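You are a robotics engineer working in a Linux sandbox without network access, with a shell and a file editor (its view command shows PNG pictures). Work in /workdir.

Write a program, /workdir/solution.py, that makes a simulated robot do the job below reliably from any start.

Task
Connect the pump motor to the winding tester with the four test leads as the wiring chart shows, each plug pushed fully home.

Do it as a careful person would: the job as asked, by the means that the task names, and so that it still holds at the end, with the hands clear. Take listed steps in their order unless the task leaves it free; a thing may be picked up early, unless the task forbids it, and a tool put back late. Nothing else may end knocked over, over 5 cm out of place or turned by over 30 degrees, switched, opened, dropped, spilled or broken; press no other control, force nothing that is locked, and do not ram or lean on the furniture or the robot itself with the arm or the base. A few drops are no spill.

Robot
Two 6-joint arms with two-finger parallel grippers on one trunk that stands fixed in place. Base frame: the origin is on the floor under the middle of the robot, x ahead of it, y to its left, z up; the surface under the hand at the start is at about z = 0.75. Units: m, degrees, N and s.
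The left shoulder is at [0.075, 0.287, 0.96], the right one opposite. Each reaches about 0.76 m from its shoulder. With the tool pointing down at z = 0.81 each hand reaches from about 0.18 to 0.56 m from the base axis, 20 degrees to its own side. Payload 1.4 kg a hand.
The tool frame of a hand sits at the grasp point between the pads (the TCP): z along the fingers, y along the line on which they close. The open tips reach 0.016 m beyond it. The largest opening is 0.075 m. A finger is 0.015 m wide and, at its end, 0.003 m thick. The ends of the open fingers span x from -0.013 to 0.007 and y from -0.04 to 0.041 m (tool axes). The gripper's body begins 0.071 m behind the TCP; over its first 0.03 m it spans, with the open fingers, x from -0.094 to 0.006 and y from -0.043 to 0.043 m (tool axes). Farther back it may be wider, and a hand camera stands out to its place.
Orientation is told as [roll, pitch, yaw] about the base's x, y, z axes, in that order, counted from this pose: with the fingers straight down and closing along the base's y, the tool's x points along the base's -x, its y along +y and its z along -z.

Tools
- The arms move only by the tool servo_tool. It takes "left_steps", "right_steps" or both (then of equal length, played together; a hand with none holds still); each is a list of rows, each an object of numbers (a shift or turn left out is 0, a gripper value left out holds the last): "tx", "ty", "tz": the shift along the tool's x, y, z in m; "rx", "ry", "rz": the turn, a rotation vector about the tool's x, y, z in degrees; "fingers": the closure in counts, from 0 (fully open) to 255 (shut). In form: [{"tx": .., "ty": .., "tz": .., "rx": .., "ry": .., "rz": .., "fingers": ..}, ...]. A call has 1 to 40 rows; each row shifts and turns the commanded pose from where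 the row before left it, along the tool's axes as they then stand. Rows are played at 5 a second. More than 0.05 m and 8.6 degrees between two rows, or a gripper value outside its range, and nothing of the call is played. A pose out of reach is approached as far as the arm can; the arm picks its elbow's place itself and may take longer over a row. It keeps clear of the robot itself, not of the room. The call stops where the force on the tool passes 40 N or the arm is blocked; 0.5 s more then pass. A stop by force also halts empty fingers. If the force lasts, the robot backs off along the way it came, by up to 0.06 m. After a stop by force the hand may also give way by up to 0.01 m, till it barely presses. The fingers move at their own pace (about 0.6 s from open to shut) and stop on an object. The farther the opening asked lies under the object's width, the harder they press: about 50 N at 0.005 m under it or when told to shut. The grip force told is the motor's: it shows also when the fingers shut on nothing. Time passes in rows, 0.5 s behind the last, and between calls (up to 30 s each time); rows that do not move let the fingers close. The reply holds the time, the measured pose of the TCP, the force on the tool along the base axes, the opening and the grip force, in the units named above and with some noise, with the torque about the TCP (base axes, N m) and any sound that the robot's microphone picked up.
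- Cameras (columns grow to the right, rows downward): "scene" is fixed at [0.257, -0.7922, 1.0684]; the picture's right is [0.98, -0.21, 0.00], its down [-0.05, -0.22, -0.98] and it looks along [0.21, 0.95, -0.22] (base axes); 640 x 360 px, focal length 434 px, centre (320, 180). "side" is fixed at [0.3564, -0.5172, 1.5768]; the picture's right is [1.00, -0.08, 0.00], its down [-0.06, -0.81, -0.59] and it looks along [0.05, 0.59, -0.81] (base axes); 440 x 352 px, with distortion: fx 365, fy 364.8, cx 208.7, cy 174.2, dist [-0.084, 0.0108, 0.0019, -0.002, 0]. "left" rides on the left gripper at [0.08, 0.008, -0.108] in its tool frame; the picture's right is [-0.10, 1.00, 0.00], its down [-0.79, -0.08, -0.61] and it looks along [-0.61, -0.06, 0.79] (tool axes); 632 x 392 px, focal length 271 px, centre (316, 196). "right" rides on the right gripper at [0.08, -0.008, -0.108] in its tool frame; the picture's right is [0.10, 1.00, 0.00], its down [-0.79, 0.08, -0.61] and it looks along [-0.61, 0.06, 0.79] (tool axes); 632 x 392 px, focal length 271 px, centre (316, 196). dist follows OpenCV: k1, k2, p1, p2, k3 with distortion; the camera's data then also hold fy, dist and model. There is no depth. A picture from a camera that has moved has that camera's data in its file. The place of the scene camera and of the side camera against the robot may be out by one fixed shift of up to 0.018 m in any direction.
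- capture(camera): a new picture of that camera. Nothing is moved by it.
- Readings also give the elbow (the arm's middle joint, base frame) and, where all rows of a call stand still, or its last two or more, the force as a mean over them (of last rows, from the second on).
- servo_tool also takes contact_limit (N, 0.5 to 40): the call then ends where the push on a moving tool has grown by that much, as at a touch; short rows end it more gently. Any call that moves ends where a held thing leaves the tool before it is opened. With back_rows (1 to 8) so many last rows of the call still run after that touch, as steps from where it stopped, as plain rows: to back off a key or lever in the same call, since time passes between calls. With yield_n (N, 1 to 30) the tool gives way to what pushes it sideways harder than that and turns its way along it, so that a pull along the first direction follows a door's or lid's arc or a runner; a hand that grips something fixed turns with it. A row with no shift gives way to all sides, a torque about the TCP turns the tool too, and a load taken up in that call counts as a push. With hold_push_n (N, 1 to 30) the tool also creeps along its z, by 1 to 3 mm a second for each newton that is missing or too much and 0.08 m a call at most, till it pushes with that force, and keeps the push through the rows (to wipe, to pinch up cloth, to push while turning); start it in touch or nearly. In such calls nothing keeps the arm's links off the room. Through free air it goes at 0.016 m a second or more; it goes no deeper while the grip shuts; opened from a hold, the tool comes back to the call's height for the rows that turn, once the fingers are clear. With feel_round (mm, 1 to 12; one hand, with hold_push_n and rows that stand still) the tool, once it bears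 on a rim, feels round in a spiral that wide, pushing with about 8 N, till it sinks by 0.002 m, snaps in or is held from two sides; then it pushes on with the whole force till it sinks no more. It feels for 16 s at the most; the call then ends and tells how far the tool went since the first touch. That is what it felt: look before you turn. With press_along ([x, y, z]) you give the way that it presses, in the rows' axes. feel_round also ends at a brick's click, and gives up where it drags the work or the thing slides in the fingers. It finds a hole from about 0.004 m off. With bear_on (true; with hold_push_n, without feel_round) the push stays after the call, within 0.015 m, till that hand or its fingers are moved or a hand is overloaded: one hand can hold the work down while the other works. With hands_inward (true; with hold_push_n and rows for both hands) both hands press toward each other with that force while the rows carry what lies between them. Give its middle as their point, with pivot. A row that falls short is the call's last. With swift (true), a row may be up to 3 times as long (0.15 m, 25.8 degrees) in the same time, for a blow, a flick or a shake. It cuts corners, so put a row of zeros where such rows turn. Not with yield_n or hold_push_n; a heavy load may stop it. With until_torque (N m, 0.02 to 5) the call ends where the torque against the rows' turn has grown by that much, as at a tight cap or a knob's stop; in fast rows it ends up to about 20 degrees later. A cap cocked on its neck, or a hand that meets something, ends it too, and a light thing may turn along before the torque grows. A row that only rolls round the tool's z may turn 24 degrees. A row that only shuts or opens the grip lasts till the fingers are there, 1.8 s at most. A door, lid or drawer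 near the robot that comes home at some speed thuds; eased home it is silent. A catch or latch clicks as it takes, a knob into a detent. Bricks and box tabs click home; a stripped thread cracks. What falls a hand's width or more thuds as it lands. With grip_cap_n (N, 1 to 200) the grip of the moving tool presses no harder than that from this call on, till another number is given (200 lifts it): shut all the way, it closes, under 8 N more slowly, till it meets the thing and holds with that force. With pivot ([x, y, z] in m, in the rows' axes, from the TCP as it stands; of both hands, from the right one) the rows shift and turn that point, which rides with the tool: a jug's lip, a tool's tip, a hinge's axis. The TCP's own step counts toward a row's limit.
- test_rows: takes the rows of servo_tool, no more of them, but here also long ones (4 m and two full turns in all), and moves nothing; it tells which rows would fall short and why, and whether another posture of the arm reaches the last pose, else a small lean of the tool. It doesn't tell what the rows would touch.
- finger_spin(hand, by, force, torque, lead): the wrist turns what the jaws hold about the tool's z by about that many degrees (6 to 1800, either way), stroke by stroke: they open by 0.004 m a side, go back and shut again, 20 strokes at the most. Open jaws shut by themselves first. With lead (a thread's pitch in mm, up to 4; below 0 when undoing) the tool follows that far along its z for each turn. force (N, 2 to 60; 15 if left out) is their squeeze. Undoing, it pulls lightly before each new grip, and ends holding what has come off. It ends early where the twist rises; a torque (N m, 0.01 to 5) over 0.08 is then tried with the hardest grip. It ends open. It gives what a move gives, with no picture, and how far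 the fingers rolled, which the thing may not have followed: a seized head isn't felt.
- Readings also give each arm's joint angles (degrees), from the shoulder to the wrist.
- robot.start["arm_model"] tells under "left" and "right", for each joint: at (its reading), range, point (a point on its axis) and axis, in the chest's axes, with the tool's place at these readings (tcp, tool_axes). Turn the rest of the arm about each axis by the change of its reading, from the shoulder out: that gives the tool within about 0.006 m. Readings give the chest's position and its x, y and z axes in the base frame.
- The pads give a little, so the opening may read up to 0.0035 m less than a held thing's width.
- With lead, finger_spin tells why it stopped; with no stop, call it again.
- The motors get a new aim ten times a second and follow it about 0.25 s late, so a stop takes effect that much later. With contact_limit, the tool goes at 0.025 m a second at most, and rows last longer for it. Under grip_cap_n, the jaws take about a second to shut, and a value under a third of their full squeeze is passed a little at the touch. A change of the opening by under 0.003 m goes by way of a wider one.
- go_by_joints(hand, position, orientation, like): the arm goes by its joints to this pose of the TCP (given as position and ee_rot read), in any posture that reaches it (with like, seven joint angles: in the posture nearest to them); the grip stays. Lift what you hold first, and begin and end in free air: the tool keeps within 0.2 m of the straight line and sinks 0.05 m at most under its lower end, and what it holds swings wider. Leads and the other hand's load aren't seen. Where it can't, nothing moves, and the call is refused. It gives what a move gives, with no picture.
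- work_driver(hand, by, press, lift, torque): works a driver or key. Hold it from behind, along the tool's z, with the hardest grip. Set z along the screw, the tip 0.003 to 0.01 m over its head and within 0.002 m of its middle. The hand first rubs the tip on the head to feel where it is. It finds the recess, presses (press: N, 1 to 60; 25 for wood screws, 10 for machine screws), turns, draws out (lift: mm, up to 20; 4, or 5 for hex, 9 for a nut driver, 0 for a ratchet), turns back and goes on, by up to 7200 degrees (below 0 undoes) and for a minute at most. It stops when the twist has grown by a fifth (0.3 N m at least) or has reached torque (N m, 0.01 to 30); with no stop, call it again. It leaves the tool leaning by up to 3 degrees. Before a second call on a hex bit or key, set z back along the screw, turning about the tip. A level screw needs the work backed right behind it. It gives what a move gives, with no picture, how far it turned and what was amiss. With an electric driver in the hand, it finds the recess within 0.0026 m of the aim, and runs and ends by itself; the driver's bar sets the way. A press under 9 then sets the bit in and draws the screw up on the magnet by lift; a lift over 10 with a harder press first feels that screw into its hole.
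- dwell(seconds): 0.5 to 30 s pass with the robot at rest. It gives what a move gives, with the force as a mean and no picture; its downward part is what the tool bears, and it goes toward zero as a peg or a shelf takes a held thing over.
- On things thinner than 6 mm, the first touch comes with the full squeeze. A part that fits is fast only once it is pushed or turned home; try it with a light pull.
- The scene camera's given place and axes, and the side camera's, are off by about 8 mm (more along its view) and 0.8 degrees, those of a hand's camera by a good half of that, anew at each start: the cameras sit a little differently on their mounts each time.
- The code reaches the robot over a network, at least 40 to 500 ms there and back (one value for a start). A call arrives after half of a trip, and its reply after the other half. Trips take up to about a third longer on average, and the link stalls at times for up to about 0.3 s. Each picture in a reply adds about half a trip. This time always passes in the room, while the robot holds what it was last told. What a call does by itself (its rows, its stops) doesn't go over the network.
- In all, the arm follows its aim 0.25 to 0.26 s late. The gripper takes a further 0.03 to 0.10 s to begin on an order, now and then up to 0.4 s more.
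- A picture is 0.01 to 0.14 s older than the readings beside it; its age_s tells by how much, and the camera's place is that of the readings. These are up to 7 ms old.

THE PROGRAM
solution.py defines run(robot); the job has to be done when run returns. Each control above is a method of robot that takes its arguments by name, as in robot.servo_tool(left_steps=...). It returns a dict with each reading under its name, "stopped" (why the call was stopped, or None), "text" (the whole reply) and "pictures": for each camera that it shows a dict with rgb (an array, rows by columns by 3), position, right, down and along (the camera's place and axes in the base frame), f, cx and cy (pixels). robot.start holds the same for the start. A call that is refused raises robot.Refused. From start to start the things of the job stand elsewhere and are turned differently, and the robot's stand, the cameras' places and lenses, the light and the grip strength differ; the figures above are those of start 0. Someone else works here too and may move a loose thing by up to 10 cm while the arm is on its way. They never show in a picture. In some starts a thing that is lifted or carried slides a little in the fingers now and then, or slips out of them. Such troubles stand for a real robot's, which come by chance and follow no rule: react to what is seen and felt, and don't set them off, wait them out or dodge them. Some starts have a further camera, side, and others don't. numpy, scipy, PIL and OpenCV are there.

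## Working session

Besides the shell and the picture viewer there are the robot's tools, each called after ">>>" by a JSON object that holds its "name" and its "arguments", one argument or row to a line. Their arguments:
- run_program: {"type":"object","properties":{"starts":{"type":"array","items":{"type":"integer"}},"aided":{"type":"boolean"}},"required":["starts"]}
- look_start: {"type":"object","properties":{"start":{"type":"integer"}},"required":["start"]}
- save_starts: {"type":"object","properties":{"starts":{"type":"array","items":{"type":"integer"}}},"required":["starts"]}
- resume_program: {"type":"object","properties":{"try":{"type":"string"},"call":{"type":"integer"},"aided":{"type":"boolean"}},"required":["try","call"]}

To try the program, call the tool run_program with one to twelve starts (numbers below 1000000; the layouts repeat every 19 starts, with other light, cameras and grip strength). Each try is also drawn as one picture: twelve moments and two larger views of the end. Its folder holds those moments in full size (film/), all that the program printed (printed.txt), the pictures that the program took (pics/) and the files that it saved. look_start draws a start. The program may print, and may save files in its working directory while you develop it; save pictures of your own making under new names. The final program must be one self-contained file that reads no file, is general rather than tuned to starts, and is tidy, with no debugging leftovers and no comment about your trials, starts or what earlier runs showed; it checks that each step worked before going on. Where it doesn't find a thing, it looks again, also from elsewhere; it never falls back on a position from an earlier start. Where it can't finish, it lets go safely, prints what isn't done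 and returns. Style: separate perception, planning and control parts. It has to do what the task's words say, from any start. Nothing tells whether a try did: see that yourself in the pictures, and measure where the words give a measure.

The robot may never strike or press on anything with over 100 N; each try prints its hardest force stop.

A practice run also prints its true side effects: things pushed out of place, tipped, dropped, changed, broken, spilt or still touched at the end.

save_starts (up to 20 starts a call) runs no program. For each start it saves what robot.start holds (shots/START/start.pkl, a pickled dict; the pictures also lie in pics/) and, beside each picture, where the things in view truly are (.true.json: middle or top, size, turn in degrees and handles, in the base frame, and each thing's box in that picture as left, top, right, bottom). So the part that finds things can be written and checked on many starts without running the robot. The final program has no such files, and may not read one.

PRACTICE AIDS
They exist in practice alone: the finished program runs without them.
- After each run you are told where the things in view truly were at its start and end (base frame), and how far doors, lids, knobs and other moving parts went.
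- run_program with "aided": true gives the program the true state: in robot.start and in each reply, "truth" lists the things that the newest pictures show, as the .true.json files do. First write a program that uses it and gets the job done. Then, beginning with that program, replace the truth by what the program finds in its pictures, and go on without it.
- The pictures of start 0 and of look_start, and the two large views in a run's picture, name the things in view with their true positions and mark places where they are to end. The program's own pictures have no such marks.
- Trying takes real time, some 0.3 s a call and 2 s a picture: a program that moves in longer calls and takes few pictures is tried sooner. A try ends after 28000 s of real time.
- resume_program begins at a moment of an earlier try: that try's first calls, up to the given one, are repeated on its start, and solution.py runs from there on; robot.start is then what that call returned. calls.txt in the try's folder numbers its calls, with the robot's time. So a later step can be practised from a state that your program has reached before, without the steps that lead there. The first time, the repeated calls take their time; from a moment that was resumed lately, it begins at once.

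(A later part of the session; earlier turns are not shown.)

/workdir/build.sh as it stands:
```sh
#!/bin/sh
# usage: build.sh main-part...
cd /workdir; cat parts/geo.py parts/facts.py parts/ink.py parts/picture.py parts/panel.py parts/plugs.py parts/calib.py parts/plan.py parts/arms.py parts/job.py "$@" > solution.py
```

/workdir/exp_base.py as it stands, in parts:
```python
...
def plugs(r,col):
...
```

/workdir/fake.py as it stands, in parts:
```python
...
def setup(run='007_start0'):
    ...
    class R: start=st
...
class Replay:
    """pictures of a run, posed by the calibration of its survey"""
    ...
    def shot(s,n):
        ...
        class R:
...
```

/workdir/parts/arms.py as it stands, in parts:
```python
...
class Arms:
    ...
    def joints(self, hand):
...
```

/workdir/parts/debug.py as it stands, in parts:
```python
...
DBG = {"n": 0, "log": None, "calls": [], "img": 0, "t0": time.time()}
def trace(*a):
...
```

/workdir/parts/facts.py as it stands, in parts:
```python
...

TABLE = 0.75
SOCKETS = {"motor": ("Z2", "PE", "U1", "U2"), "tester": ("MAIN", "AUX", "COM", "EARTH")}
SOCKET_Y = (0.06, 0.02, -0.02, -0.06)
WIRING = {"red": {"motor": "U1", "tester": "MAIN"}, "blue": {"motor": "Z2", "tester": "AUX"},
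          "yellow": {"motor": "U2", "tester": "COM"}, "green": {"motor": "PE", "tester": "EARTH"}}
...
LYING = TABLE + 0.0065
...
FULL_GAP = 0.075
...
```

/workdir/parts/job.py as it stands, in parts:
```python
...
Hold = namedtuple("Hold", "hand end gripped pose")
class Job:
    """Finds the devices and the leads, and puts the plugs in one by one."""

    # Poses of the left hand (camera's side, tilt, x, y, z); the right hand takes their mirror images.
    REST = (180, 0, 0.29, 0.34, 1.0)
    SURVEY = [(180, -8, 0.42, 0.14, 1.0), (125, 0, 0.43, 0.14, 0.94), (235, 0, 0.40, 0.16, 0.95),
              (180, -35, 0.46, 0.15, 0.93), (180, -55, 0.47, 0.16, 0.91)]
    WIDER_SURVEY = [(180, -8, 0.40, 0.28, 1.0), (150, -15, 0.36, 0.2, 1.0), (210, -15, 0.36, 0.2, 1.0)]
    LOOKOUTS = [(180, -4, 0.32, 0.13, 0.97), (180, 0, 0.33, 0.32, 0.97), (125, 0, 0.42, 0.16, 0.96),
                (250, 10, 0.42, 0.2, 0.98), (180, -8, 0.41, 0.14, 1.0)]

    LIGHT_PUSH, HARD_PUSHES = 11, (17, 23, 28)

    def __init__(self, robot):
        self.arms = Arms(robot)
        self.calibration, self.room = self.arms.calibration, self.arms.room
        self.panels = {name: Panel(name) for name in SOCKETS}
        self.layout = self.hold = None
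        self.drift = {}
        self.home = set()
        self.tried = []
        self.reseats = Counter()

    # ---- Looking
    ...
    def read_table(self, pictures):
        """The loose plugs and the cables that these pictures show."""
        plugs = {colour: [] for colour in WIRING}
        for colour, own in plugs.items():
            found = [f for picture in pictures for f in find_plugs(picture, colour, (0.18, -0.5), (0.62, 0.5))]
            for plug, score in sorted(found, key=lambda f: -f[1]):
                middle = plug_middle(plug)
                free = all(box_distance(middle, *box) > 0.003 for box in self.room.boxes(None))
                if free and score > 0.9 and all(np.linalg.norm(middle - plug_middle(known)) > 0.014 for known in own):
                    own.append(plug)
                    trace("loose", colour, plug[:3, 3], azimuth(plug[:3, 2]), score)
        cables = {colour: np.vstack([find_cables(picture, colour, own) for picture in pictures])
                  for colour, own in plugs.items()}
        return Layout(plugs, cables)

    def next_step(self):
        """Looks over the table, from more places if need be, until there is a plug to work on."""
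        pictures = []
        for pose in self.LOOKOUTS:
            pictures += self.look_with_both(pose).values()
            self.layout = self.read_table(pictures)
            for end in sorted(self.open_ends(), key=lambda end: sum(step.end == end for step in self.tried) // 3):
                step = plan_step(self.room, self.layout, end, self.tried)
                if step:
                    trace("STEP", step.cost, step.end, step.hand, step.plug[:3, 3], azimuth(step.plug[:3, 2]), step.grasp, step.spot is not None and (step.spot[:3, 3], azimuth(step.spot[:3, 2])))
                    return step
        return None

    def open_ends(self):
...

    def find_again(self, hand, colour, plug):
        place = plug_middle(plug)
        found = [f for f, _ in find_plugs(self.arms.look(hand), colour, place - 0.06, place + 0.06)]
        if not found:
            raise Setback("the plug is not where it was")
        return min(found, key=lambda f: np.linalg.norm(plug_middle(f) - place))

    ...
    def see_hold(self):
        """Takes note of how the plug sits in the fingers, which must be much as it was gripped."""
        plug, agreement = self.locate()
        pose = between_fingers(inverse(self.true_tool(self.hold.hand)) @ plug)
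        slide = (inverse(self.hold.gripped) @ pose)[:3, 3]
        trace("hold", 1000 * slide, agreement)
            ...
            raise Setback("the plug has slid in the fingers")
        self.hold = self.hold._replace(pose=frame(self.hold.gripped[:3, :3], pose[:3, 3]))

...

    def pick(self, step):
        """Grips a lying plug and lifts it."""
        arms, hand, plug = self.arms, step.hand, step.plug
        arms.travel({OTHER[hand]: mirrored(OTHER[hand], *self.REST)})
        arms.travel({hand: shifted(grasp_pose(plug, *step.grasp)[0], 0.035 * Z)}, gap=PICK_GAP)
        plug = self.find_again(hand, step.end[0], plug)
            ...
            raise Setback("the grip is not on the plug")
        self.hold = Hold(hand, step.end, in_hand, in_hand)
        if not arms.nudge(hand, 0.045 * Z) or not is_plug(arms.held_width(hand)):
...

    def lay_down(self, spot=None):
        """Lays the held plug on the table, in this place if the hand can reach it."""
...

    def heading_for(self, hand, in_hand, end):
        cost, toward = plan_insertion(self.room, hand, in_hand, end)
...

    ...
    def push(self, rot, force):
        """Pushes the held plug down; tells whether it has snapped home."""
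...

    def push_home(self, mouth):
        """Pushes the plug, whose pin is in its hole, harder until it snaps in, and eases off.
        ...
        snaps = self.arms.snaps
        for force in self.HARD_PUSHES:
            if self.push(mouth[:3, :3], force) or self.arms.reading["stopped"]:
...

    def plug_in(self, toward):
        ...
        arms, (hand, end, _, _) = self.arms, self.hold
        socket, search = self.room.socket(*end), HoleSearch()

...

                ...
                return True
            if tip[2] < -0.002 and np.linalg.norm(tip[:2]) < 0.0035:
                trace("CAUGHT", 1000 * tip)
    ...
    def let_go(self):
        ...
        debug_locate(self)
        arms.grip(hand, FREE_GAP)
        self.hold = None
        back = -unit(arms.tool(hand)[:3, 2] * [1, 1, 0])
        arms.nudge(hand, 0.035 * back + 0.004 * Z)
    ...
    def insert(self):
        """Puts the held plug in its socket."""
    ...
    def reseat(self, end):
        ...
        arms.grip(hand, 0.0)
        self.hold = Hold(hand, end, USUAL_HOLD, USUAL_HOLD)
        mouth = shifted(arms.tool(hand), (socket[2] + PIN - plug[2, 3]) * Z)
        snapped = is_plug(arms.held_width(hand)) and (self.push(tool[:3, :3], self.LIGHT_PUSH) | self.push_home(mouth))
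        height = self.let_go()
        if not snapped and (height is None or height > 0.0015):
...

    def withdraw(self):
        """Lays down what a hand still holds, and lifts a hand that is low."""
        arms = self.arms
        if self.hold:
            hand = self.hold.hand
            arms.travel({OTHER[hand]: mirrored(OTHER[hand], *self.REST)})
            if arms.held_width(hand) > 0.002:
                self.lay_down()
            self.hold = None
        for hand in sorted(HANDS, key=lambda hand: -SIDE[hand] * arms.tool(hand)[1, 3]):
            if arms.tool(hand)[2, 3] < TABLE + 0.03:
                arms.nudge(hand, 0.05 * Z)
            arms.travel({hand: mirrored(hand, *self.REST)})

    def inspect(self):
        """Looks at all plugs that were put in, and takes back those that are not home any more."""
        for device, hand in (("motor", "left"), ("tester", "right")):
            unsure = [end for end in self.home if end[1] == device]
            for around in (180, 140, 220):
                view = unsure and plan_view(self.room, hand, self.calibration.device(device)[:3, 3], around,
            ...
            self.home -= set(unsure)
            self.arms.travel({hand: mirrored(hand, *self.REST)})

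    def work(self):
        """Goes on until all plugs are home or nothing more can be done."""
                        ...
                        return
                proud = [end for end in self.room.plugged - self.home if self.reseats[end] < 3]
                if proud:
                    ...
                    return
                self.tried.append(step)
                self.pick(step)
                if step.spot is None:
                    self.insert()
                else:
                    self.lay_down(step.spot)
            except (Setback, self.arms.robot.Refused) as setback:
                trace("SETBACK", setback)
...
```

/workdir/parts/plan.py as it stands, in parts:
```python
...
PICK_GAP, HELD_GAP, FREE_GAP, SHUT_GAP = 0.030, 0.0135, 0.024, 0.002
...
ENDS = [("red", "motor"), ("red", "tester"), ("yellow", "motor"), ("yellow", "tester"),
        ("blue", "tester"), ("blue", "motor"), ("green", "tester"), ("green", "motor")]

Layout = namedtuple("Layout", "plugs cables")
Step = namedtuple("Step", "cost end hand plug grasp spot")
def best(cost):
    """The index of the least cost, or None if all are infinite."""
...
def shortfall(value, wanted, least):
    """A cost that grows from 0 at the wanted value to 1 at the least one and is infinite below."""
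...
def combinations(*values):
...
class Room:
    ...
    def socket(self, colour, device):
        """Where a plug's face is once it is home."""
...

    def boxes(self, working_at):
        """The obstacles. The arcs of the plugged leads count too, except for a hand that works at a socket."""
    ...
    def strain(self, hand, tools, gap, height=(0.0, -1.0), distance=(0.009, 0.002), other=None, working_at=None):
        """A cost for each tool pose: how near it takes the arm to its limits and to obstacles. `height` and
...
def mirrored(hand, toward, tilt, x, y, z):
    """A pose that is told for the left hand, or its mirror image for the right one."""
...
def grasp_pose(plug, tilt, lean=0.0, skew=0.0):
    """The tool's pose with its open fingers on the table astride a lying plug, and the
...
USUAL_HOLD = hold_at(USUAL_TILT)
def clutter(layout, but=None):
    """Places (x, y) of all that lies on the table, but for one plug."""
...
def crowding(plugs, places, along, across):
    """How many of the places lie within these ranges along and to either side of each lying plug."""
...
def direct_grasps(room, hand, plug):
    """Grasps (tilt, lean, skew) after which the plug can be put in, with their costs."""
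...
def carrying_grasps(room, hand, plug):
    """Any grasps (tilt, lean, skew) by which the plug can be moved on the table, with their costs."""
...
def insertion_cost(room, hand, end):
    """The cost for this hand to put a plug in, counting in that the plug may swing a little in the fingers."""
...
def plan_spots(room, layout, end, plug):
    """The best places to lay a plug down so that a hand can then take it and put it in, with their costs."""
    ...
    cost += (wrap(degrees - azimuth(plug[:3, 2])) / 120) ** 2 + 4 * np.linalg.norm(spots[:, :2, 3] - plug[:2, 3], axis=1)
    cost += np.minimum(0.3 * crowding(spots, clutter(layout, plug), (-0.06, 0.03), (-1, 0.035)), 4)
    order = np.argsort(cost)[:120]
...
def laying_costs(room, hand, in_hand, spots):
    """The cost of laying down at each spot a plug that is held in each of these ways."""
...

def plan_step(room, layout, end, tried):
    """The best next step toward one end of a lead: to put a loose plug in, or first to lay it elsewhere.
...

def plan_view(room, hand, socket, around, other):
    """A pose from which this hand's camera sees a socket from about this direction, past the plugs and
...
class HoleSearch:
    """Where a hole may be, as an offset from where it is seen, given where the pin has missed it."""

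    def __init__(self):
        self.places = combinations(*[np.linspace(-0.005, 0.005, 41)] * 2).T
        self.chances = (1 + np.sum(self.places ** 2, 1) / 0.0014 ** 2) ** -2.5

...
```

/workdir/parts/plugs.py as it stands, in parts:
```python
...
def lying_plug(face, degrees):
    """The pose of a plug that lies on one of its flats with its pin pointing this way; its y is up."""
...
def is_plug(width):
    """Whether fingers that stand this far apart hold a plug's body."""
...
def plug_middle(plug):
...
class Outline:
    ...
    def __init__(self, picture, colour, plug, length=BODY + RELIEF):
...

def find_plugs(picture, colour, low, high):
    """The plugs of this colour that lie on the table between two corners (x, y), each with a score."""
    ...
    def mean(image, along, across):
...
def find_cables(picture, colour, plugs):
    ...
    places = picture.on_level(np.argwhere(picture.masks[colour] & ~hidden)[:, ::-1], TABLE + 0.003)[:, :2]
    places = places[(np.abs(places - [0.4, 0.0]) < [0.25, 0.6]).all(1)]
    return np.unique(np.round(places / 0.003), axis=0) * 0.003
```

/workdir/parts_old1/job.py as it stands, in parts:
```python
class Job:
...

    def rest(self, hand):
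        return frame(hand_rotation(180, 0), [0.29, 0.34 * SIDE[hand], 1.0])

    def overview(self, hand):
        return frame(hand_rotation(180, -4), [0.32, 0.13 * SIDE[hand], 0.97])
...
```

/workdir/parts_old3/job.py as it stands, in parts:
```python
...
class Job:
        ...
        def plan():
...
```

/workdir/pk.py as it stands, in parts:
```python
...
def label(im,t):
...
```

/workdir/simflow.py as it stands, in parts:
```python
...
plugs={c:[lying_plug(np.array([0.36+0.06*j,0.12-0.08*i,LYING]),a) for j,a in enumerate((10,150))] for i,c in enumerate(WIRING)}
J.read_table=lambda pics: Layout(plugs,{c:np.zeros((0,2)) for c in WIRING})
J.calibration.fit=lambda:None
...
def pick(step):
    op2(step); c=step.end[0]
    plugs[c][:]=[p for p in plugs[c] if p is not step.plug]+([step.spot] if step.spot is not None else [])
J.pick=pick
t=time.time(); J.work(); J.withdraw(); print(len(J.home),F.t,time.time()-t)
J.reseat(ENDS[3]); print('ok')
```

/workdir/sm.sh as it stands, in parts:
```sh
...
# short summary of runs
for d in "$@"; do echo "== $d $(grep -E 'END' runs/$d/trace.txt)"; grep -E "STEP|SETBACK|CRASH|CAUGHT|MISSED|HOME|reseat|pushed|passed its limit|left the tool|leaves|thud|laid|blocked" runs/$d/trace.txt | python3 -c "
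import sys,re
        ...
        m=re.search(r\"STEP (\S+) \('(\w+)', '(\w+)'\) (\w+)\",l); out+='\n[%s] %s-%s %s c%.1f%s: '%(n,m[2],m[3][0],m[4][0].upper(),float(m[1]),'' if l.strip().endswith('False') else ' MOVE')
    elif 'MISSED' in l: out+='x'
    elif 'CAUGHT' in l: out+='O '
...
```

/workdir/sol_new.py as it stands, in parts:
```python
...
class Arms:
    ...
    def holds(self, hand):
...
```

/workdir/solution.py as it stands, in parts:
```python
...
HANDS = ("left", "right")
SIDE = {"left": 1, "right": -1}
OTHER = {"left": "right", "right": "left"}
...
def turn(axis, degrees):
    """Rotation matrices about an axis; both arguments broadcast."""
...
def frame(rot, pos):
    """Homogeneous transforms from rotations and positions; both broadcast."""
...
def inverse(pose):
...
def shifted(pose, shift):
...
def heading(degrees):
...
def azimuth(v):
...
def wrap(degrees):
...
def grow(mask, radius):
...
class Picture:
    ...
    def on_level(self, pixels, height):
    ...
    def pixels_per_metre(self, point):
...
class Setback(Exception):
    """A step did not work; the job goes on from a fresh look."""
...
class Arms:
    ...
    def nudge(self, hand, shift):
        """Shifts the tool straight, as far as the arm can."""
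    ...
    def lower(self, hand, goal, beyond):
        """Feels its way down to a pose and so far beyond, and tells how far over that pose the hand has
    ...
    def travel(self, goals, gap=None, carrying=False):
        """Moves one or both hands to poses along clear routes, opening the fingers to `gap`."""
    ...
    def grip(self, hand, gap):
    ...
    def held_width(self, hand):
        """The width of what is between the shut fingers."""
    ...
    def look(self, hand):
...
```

```bash
cd /workdir && python3 - <<'E'
import re
def sub(f,a,b,c=1):
    s=open(f).read(); assert s.count(a)>=1,(f,a); assert c!=1 or s.count(a)==1,(f,a,s.count(a)); open(f,'w').write(s.replace(a,b))
# ---- perception
sub('parts/plugs.py','''    places = places[(np.abs(places - [0.4, 0.0]) < [0.25, 0.6]).all(1)]
    return np.unique(np.round(places / 0.003), axis=0) * 0.003
''','''    return np.unique(np.round(places[on_bench(places)] / 0.003), axis=0) * 0.003


def find_covers(picture):
    """Pairs of colours of which the second passes over the first, cutting its picture in two."""
    pieces = {}
    for colour, mask in picture.masks.items():
        labels = ndimage.label(mask, np.ones((3, 3)))[0]
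        pieces[colour] = labels * (np.bincount(labels.ravel())[labels] >= 25)
    covers = set()
    for under, over in itertools.permutations(pieces, 2):
        meeting = pieces[under] * grow(pieces[over] > 0, 4)
        spots, count = ndimage.label(grow(meeting > 0, 12))
        for spot in range(1, count + 1):
            inside = (spots == spot) & (meeting > 0)
            place = picture.on_level(np.argwhere(inside).mean(0)[::-1], TABLE)
            if np.ptp(meeting[inside]) and on_bench(place[:2]) and picture.pixels_per_metre(place) > 650:
                covers.add((under, over))
    return covers
''')
sub('parts/plugs.py','''def find_plugs(picture, colour, low, high):''','''def on_bench(places):
    return ((BENCH[0] < places) & (places < BENCH[1])).all(-1)


def find_plugs(picture, colour, low, high):''')
sub('parts/facts.py','''TABLE = 0.75
''','''TABLE = 0.75
BENCH = np.array([[0.18, -0.75], [0.62, 0.75]])  # the corners (x, y) between which loose leads are looked for
''')
# ---- planning
sub('parts/plan.py','Layout = namedtuple("Layout", "plugs cables")','Layout = namedtuple("Layout", "plugs cables covers")')
sub('parts/plan.py','''    def boxes(self, working_at):''','''    def from_slack(self, places):
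        """How far places are from the gap between the devices, where the slack of the finished leads
        hangs; it reaches about as far as 1."""
        gap = np.mean([place[:2] for place in self.calibration.places.values()], 0)
        return np.linalg.norm(places[..., :2] - gap, axis=-1) / 0.103

    def boxes(self, working_at):''')
sub('parts/plan.py','''    cost += np.minimum(0.3 * crowding(''','''    cost += 3 * shortfall(room.from_slack(plug_middle(spots)), 1.5, 1.1)
    cost += np.minimum(0.3 * crowding(''')
s=open('parts/plan.py').read()
a=s.index('def plan_step('); b=s.index('def plan_view(')
s=s[:a]+'''def cheapest(steps):
    return min((step for step in steps if np.isfinite(step.cost)), key=lambda step: step.cost, default=None)


def trouble(layout, colour, plug, tried):
    """A cost for what lies where the fingers come down beside a plug, and for earlier tries at it."""
    crowded = min(0.5 * crowding(plug, clutter(layout, plug), (-0.04, -0.006), (0.009, 0.021)), 3)
    return crowded + sum(step.end[0] == colour and np.linalg.norm((step.plug - plug)[:3, 3]) < 0.015 for step in tried)


def inserting_steps(room, layout, end, plug, tried, hands=HANDS):
    """For each hand, its best way to take a plug and put it in."""
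    for hand in hands:
        cost, grasps = direct_grasps(room, hand, plug)
        again = sum(step[1:3] == (end, hand) and step.spot is None for step in tried)
        yield Step(cost.min() + insertion_cost(room, hand, end) + trouble(layout, end[0], plug, tried) + again,
                   end, hand, plug, grasps[cost.argmin()], None)


def moving_steps(room, layout, end, plug, tried):
    """For each hand, its best way to take a plug and lay it where it can be put in from."""
    spot_costs, spots = plan_spots(room, layout, end, plug)
    for hand in HANDS:
        cost, grasps = carrying_grasps(room, hand, plug)
        few = np.argsort(cost)[:6]
        if np.isfinite(cost[few[0]]):
            cost = cost[few, None] + laying_costs(room, hand, grasp_pose(plug, *grasps[few].T)[1], spots) + spot_costs
            grasp, spot = np.unravel_index(cost.argmin(), cost.shape)
            again = sum(step[1:3] == (end, hand) and step.spot is not None for step in tried)
            yield Step(3 + cost.min() + trouble(layout, end[0], plug, tried) + 2 * again,
                       end, hand, plug, grasps[few[grasp]], spots[spot])


def plan_step(room, layout, end, tried):
    """The best next step toward one end of a lead: to put a loose plug in, or first to lay it elsewhere.
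    What has been tried costs more. Returns None if no hand can grip a plug of this colour."""
    return cheapest(step for plug in layout.plugs[end[0]] for steps in (inserting_steps, moving_steps)
                    for step in steps(room, layout, end, plug, tried))


def plan_clearing(room, layout, ends, tried):
    """A step that takes a plug for one of these ends from where the slack of a finished lead will hang."""
    return cheapest(step for end in ends for plug in layout.plugs[end[0]] if room.from_slack(plug_middle(plug)) < 1
                    and sum(earlier.end[0] == end[0] for earlier in tried) < 3
                    for step in moving_steps(room, layout, end, plug, tried))


def plan_grip(room, layout, hand, colour, tried):
    """The best way for this hand to take hold of a lead, if it can be so as to put the plug in later."""
    end, steps = (colour, "motor" if hand == "left" else "tester"), []
    for plug in layout.plugs[colour]:
        cost, grasps = carrying_grasps(room, hand, plug)
        steps.append(Step(5 + cost.min() + trouble(layout, colour, plug, tried), end, hand, plug,
                          grasps[cost.argmin()], None))
        steps += inserting_steps(room, layout, end, plug, tried, [hand])
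    return cheapest(steps)


def plan_carry(room, hand, tool, place):
    """The pose at this place for which a tool has to turn least."""
    yaw, roll, pitch = combinations(range(-90, 91, 15), range(-75, 76, 15), (-30, 0, 30))
    spins = turn(X, roll) @ turn(Y, pitch) @ turn(Z, yaw)
    tools = frame(spins @ tool[:3, :3], place)
    return tools[np.argmin(Rotation.from_matrix(spins).magnitude() + room.strain(hand, tools, HELD_GAP, (0.06, 0.03)))]


'''+s[b:]
open('parts/plan.py','w').write(s)
sub('parts/plan.py','''    def __init__(self):
        self.places = combinations(*[np.linspace(-0.005, 0.005, 41)] * 2).T
        self.chances = (1 + np.sum(self.places ** 2, 1) / 0.0014 ** 2) ** -2.5''','''    def __init__(self, toward):
        self.places = combinations(*[np.linspace(-0.005, 0.005, 41)] * 2).T
        likeliest = -0.0005 * heading(toward)[:2]
        self.chances = (1 + np.sum((self.places - likeliest) ** 2, 1) / 0.0014 ** 2) ** -2.5''')

# ---- job
f='parts/job.py'
sub(f,'''                (250, 10, 0.42, 0.2, 0.98), (180, -8, 0.41, 0.14, 1.0)]
''','''                (250, 10, 0.42, 0.2, 0.98), (180, -8, 0.41, 0.14, 1.0), (180, 0, 0.33, 0.52, 0.97)]
    MIDDLE_LOOKOUT = (180, -4, 0.33, 0.02, 0.97)
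''')
sub(f,'''        self.layout = self.hold = None
        self.drift = {}
        self.home = set()
        self.tried = []
        self.reseats = Counter()
''','''        self.layout = None
        self.holds = []
        self.drift = {}
        self.home = set()
        self.tried = []
        self.repeats = Counter()

    @property
    def hold(self):
        """What was picked up last."""
        return self.holds[-1]
''')
sub(f,'find_plugs(picture, colour, (0.18, -0.5), (0.62, 0.5))','find_plugs(picture, colour, *BENCH)')
sub(f,'return Layout(plugs, cables)','return Layout(plugs, cables, set().union(*map(find_covers, pictures)))')
sub(f,'''                step = plan_step(self.room, self.layout, end, self.tried)
                if step:''','''                later = [other for other in self.open_ends() if other[0] != end[0] and self.is_loose(other[0])]
                step = (plan_clearing(self.room, self.layout, later, self.tried)
                        or plan_step(self.room, self.layout, end, self.tried))
                if step:''')
sub(f,'''    def find_again(''','''    def is_loose(self, colour):
        return all(end[0] != colour for end in self.room.plugged)

    def find_again(''')
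sub(f,'self.hold = self.hold._replace(pose','self.holds[-1] = self.hold._replace(pose')
sub(f,'''        arms.travel({OTHER[hand]: mirrored(OTHER[hand], *self.REST)})
        arms.travel({hand: shifted(grasp_pose''','''        self.tried.append(step)
        if not self.holds:
            self.rest(OTHER[hand])
        arms.travel({hand: shifted(grasp_pose''')
sub(f,'''    def pick(self, step):''','''    def rest(self, hand):
        self.arms.travel({hand: mirrored(hand, *self.REST)})

    def pick(self, step):''')
sub(f,'self.hold = Hold(hand, step.end, in_hand, in_hand)','self.holds.append(Hold(hand, step.end, in_hand, in_hand))')
sub(f,'self.hold = Hold(hand, end, USUAL_HOLD, USUAL_HOLD)','self.holds.append(Hold(hand, end, USUAL_HOLD, USUAL_HOLD))')
s=open(f).read()
a=s.index('    def lay_down('); b=s.index('    def heading_for(')
s=s[:a]+'''    def lay_down(self, wanted=()):
        """Lays the held plug on the table, in one of the wanted spots if the hand can reach it."""
        arms, (hand, end, gripped, _) = self.arms, self.hold
        costs, spots = plan_spots(self.room, self.layout, end, arms.tool(hand) @ gripped)
        costs, spots = np.r_[np.full(len(wanted), -9.0), costs], np.array([*wanted, *spots])
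        index = best(costs + laying_costs(self.room, hand, gripped, spots))
        if index is None:
            raise Setback("there is no place to lay the plug")
        tool = spots[index] @ inverse(gripped)
        arms.travel({hand: shifted(tool, 0.03 * Z)}, carrying=True)
        height = arms.lower(hand, tool, 0.002)
        trace("laid", height)
        self.release(PICK_GAP)
        arms.nudge(hand, 0.05 * Z)

    def release(self, gap):
        self.arms.grip(self.holds.pop().hand, gap)

    def draw(self, reaches):
        """Carries what hands hold low along the bench, each so far to its own side."""
        self.arms.travel({hand: plan_carry(self.room, hand, self.arms.tool(hand), [0.35, SIDE[hand] * y, TABLE + 0.11])
                          for hand, y in reaches.items()}, carrying=True)

    def untangle(self, colour):
        """If another loose lead lies across this one, draws the two apart, one in each hand, and lays the
        other one down to the side. Tells whether it has done so; this lead is then still in hand."""
        for under, over in sorted(self.layout.covers):
            if under == colour and self.is_loose(under) and self.is_loose(over) and self.repeats[under, over] < 2:
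                outer = "left" if self.layout.cables[over][:, 1].mean() > 0 else "right"
                inner, side = OTHER[outer], SIDE[outer]
                first, second = (plan_grip(self.room, self.layout, *task, self.tried)
                                 for task in ((outer, over), (inner, under)))
                trace("UNTANGLE", under, over, outer, first and first.cost, second and second.cost)
                if first and second:
                    break
        else:
            return False
        self.repeats[under, over] += 1
        self.pick(first)
        self.draw({outer: side * second.plug[1, 3] + 0.38})
        self.arms.travel({inner: mirrored(inner, *self.MIDDLE_LOOKOUT)}, gap=FULL_GAP)
        self.layout = self.read_table([self.arms.look(inner)])
        second = plan_grip(self.room, self.layout, inner, under, self.tried)
        if second:
            self.pick(second)
            self.draw({outer: 0.56, inner: 0.2})
            self.draw({outer: 0.76, inner: 0.36})
            self.holds.reverse()
        self.lay_down(lying_plug([0.41, side * 0.32, LYING], np.array([-105.0, -90, -75]) * side))
        if not second:
            raise Setback("the lower lead cannot be gripped")
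        return True

'''+s[b:]
open(f,'w').write(s)
sub(f,'''        arms.grip(hand, FREE_GAP)
        self.hold = None
        back =''','''        self.release(FREE_GAP)
        back =''')
sub(f,'''                arms.grip(hand, FREE_GAP)
                self.hold = None
''','''                self.release(FREE_GAP)
''')
sub(f,'''        socket, search = self.room.socket(*end), HoleSearch()''','''        socket, search = self.room.socket(*end), HoleSearch(toward)''')
sub(f,'''            if tip[2] < -0.002 and np.linalg.norm(tip[:2]) < 0.0035:''','''            if tip[2] < -0.0045 and np.linalg.norm(tip[:2]) < 0.006:''')
sub(f,'''        snapped = is_plug(arms.held_width(hand)) and (self.push(tool[:3, :3], self.LIGHT_PUSH) | self.push_home(mouth))
''','''        snapped = is_plug(arms.held_width(hand)) and self.push_home(mouth, (self.LIGHT_PUSH, *self.HARD_PUSHES))
''')
sub(f,'def push_home(self, mouth):','def push_home(self, mouth, forces=HARD_PUSHES):')
sub(f,'for force in self.HARD_PUSHES:','for force in forces:')
s=open(f).read()
a=s.index('    def withdraw('); b=s.index('    def inspect(')
s=s[:a]+'''    def withdraw(self):
        """Lays down what the hands still hold, and brings them to rest."""
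        arms = self.arms
        while self.holds:
            hand = self.hold.hand
            if len(self.holds) == 1:
                self.rest(OTHER[hand])
            self.repeats["laying"] += 1
            if arms.held_width(hand) > 0.002 and self.repeats["laying"] <= 3:
                self.lay_down()
            else:
                self.release(PICK_GAP)
            self.repeats["laying"] = 0
        for hand in sorted(HANDS, key=lambda hand: -SIDE[hand] * arms.tool(hand)[1, 3]):
            if arms.tool(hand)[2, 3] < TABLE + 0.03:
                arms.nudge(hand, 0.05 * Z)
            self.rest(hand)

'''+s[b:]
open(f,'w').write(s)
sub(f,'''            self.arms.travel({hand: mirrored(hand, *self.REST)})

    def work''','''            self.rest(hand)

    def work''')
sub(f,'self.reseats[','self.repeats[',2)
sub(f,'''                self.tried.append(step)
                self.pick(step)
                if step.spot is None:
                    self.insert()
                else:
                    self.lay_down(step.spot)
''','''                if self.untangle(step.end[0]):
                    self.rest(OTHER[self.hold.hand])
                    self.insert()
                    continue
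                self.pick(step)
                if step.spot is None:
                    self.insert()
                else:
                    self.lay_down([step.spot])
''')
sub('sm.sh','grep -E "STEP|','grep -E "UNTANGLE|STEP|')
sub('sm.sh',"    elif 'MISSED' in l","    elif 'UNTANGLE' in l: out+='UNTANGLE(%s) '%' '.join(w[:5] for w in l.split()[2:])\n    elif 'MISSED' in l")
E
./build.sh parts/debug.py && cat > t57.py <<'E'
from fake import *
import solution as S
os.chdir('/workdir')
S.DBG['log']=open('/dev/null','w')
for run in sorted(glob.glob('runs/01[234]_start*'),key=lambda r:int(r.split('start')[1])%19):
    run=run.split('/')[1]; R=Replay(run); J=R.J; ks=[k for k in sorted(R.F) if k>=22][:2]
    t=time.time(); lay=J.read_table([R.shot(k) for k in ks]); t=time.time()-t
    o=''
    for u,v in sorted(lay.covers):
        o+=f' {v[0]}>{u[0]}'
        if u in('red','blue'):
            outer='left' if lay.cables[v][:,1].mean()>0 else 'right'
            a,b=plan_grip(J.room,lay,outer,v,[]),plan_grip(J.room,lay,OTHER[outer],u,[])
            o+='(%s %s %s)'%(outer[0],a and round(a.cost,1),b and round(b.cost,1))
    c=plan_clearing(J.room,lay,ENDS[2:],[])
    if c: o+=' CLEAR %s %s %.1f %s->%s %d'%(c.end,c.hand,c.cost,plug_middle(c.plug)[:2].round(2),plug_middle(c.spot)[:2].round(2),wrap(azimuth(c.spot[:3,2])-azimuth(c.plug[:3,2])))
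    print(run[9:],'L%d'%(int(run[9:])%19),[len(p) for p in lay.plugs.values()],'%.1fs'%t,o)
E
python3 t57.py
```

```text
114 L0 [2, 2, 2, 2] 0.7s 
115 L1 [2, 2, 2, 2] 0.7s  b>g
116 L2 [2, 2, 2, 2] 0.7s 
117 L3 [1, 2, 2, 2] 0.8s 
118 L4 [2, 2, 2, 2] 0.7s 
100 L5 [2, 2, 2, 2] 0.8s  g>b(r 0.6 6.6) y>r(l 0.0 5.6)
5 L5 [2, 2, 2, 2] 0.7s  g>b(r 0.9 8.6) y>r(l 3.1 6.6)
119 L5 [2, 2, 2, 2] 0.8s  g>b(r 0.4 7.3) y>r(l 0.0 8.6)
6 L6 [2, 2, 2, 2] 0.7s  y>r(l 0.4 1.0) r>y CLEAR ('yellow', 'tester') right 7.6 [ 0.4  -0.03]->[ 0.36 -0.16] 13
120 L6 [2, 2, 2, 2] 0.7s  y>r(l 0.4 4.1) r>y CLEAR ('yellow', 'tester') right 7.6 [ 0.4  -0.03]->[ 0.36 -0.16] 12
101 L6 [2, 1, 2, 2] 0.6s  y>r(l 0.4 1.6) r>y CLEAR ('yellow', 'tester') right 7.6 [ 0.39 -0.04]->[ 0.36 -0.16] 13
121 L7 [2, 2, 2, 2] 0.7s  CLEAR ('green', 'tester') left 4.7 [0.48 0.04]->[ 0.33 -0.04] 25
102 L7 [2, 2, 2, 2] 0.7s  CLEAR ('green', 'tester') left 4.7 [0.48 0.04]->[ 0.33 -0.04] 25
103 L8 [2, 2, 2, 2] 0.7s  g>b(r 0.0 5.1) b>g y>r(l 5.1 2.9) r>y
8 L8 [2, 2, 2, 2] 0.7s  g>b(r 0.0 5.1) b>g y>r(l 5.1 4.7) r>y
122 L8 [2, 2, 2, 2] 0.7s  g>b(r 0.0 5.1) b>g y>r(l 5.1 2.1) r>y
123 L9 [2, 2, 2, 2] 0.7s  b>g CLEAR ('blue', 'tester') left 3.9 [0.46 0.06]->[0.36 0.  ] 25
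104 L9 [2, 2, 2, 2] 0.7s  g>b(r 3.0 1.6) b>g CLEAR ('blue', 'tester') left 3.9 [0.46 0.06]->[0.36 0.  ] 26
105 L10 [2, 2, 2, 2] 0.7s  g>b(r 0.3 10.0) b>g
106 L11 [2, 2, 2, 2] 0.7s 
107 L12 [2, 2, 2, 2] 0.7s  r>y CLEAR ('green', 'tester') left 3.9 [0.48 0.09]->[0.36 0.04] 2
108 L13 [2, 2, 2, 2] 0.7s 
109 L14 [2, 2, 2, 2] 0.7s  y>r(l 0.4 5.6)
110 L15 [2, 2, 2, 2] 0.7s  r>b(l 3.0 0.3)
111 L16 [2, 2, 2, 2] 0.7s  g>b(r 0.0 6.1) b>g y>r(l 1.8 5.1) r>y
16 L16 [2, 2, 2, 2] 0.7s  g>b(r 0.0 6.3) b>g y>r(l 1.7 5.1) r>y
112 L17 [2, 2, 2, 2] 0.7s  y>r(l 1.3 8.1) r>y
113 L18 [2, 2, 2, 2] 0.7s 
```

```bash
cd /workdir && python3 - <<'E'
def sub(f,a,b,c=1):
    s=open(f).read(); assert s.count(a)==c,(f,a,s.count(a)); open(f,'w').write(s.replace(a,b))
f='parts/job.py'
sub(f,'''                later = [other for other in self.open_ends() if other[0] != end[0] and self.is_loose(other[0])]
                step = (plan_clearing(self.room, self.layout, later, self.tried)
                        or plan_step(self.room, self.layout, end, self.tried))
''','''                step = plan_step(self.room, self.layout, end, self.tried)
''')
sub(f,'''                    continue
                self.pick(step)
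''','''                    continue
                later = [end for end in ENDS[4:] if end[0] != step.end[0] and self.is_loose(end[0])]
                step = plan_clearing(self.room, self.layout, later, self.tried) or step
                self.pick(step)
''')
sub(f,'''                    trace("STEP", step.cost, step.end, step.hand, step.plug[:3, 3], azimuth(step.plug[:3, 2]), step.grasp, step.spot is not None and (step.spot[:3, 3], azimuth(step.spot[:3, 2])))
''','')
sub(f,'''        self.tried.append(step)
''','''        self.tried.append(step)
        trace("STEP", step.cost, step.end, step.hand, step.plug[:3, 3], azimuth(step.plug[:3, 2]), step.grasp, step.spot is not None and (step.spot[:3, 3], azimuth(step.spot[:3, 2])))
''')
sub('simflow.py','Layout(plugs,{c:np.zeros((0,2)) for c in WIRING})',"Layout(plugs,{c:np.array([[0.4,0.3 if c in('red','yellow') else -0.3]]) for c in WIRING},{('red','yellow'),('blue','green')} if not sum(v for k,v in J.repeats.items() if k==('blue','green')) else set())")
sub('simflow.py',"""    plugs[c][:]=[p for p in plugs[c] if p is not step.plug]+([step.spot] if step.spot is not None else [])
J.pick=pick""","""    plugs[c][:]=[p for p in plugs[c] if p is not step.plug]
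J.pick=pick
op3=J.release
def release(gap):
    h=J.hold
    if gap==PICK_GAP:
        p=A.tool(h.hand)@h.gripped; plugs[h.end[0]].append(lying_plug(np.r_[p[:2,3],LYING],azimuth(p[:3,2])))
    op3(gap)
J.release=release""")
E
./build.sh parts/debug.py && python3 simflow.py && mkdir -p runs/flow && cp /tmp/flow/trace.txt runs/flow/ && ./sm.sh flow; rm -r runs/flow; python3 - <<'E'
from fake import *
J=setup('013_start122'); cal,room=J.calibration,J.room
for h in HANDS:
    for p in (J.LOOKOUTS[-1],J.MIDDLE_LOOKOUT): print(h,p,cal.joints(h,mirrored(h,*p))[1].round())
E
```

```text
0 3468.199999999994 213.7092206478119
ok
== flow 
UNTANGLE(red yello left 0.23 1.489) 
[5] yellow-m L c0.2: 
[15] red-t R c1.5: laid 11 x11 x11 x11 x11 x11 x11 x11 x11 x<115:the pin does not find its hole> laid UNTANGLE(red yello left 1.046 1.0) 
[124] yellow-m L c1.0: 
[133] red-t R c1.0: laid 11 x11 x11 x11 x11 x11 x11 x11 x11 x<233:the pin does not find its hole> laid 
[242] red-m R c1.0: 11 x11 x11 x11 x11 x11 x11 x11 x11 x<336:the pin does not find its hole> laid 
[345] red-m R c1.0: 11 x11 x11 x11 x11 x11 x11 x11 x11 x<439:the pin does not find its hole> laid 
[448] red-m R c3.0: 11 x11 x11 x11 x11 x11 x11 x11 x11 x<542:the pin does not find its hole> laid 
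[551] red-t R c4.0: 11 x11 x11 x11 x11 x11 x11 x11 x11 x<645:the pin does not find its hole> laid 
[654] yellow-m L c3.0: 11 x11 x11 x11 x11 x11 x11 x11 x11 x<748:the pin does not find its hole> laid 
[757] yellow-t L c0.0: 11 x11 x11 x11 x11 x11 x11 x11 x11 x<851:the pin does not find its hole> laid 
[860] yellow-t L c1.0: 11 x11 x11 x11 x11 x11 x11 x11 x11 x<954:the pin does not find its hole> laid 
[963] yellow-t L c3.0: 11 x11 x11 x11 x11 x11 x11 x11 x11 x<1057:the pin does not find its hole> laid UNTANGLE(blue green right 5.0 0.456) 
[1066] green-t R c5.0: 
[1075] blue-m L c0.5: laid 11 x11 x11 x11 x11 x11 x11 x11 x11 x<1175:the pin does not find its hole> laid 
[1184] blue-t L c0.0: 11 x11 x11 x11 x11 x11 x11 x11 x11 x<1278:the pin does not find its hole> laid 
[1287] blue-t L c1.0: 11 x11 x11 x11 x11 x11 x11 x11 x11 x<1381:the pin does not find its hole> laid 
[1390] blue-t L c3.0: 11 x11 x11 x11 x11 x11 x11 x11 x11 x<1484:the pin does not find its hole> laid 
[1493] blue-m L c3.0: 11 x11 x11 x11 x11 x11 x11 x11 x11 x<1587:the pin does not find its hole> laid 
[1596] blue-m L c3.0: 11 x11 x11 x11 x11 x11 x11 x11 x11 x<1690:the pin does not find its hole> laid 
[1699] green-t R c1.0: 11 x11 x11 x11 x11 x11 x11 x11 x11 x<1793:the pin does not find its hole> laid 
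[1802] green-t R c2.0: 11 x11 x11 x11 x11 x11 x11 x11 x11 x<1896:the pin does not find its hole> laid 
[1905] green-m R c1.0: 11 x11 x11 x11 x11 x11 x11 x11 x11 x<1999:the pin does not find its hole> laid 
[2008] green-m R c1.0: 11 x11 x11 x11 x11 x11 x11 x11 x11 x<2102:the pin does not find its hole> laid 
[2111] green-m R c3.0: 11 x11 x11 x11 x11 x11 x11 x11 x11 x<2205:the pin does not find its hole> laid 
[2214] red-m R c5.0: 11 x11 x11 x11 x11 x11 x11 x11 x11 x<2308:the pin does not find its hole> laid 
[2317] red-m R c6.2 MOVE: laid 
[2330] red-m R c8.0: 11 x11 x11 x11 x11 x11 x11 x11 x11 x<2424:the pin does not find its hole> laid 
[2433] red-t R c8.0: 11 x11 x11 x11 x11 x11 x11 x11 x11 x<2527:the pin does not find its hole> laid 
[2536] red-t R c9.1 MOVE: laid 
[2549] red-t R c11.0: 11 x11 x11 x11 x11 x11 x11 x11 x11 x<2643:the pin does not find its hole> laid 
[2652] yellow-m L c5.0: 11 x11 x11 x11 x11 x11 x11 x11 x11 x<2746:the pin does not find its hole> laid 
[2755] yellow-m R c5.4 MOVE: laid 
[2769] yellow-m R c0.0: 11 x11 x11 x11 x11 x11 x11 x11 x11 x<2863:the pin does not find its hole> laid 
[2872] yellow-t R c1.0: 11 x11 x11 x11 x11 x11 x11 x11 x11 x<2966:the pin does not find its hole> laid 
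[2975] yellow-t R c3.0: 11 x11 x11 x11 x11 x11 x11 x11 x11 x<3069:the pin does not find its hole> laid 
[3078] yellow-t R c5.0: 11 x11 x11 x11 x11 x11 x11 x11 x11 x<3172:the pin does not find its hole> laid 
[3181] blue-t L c5.0: 11 x11 x11 x11 x11 x11 x11 x11 x11 x<3275:the pin does not find its hole> laid 
[3284] blue-t L c6.2 MOVE: laid 
[3298] blue-t R c7.6 MOVE: laid 
   [3312] reseat 11 17! HOME
left (180, 0, 0.33, 0.52, 0.97) 11.0
left (180, -4, 0.33, 0.02, 0.97) 11.0
right (180, 0, 0.33, 0.52, 0.97) 8.0
right (180, -4, 0.33, 0.02, 0.97) 7.0
```

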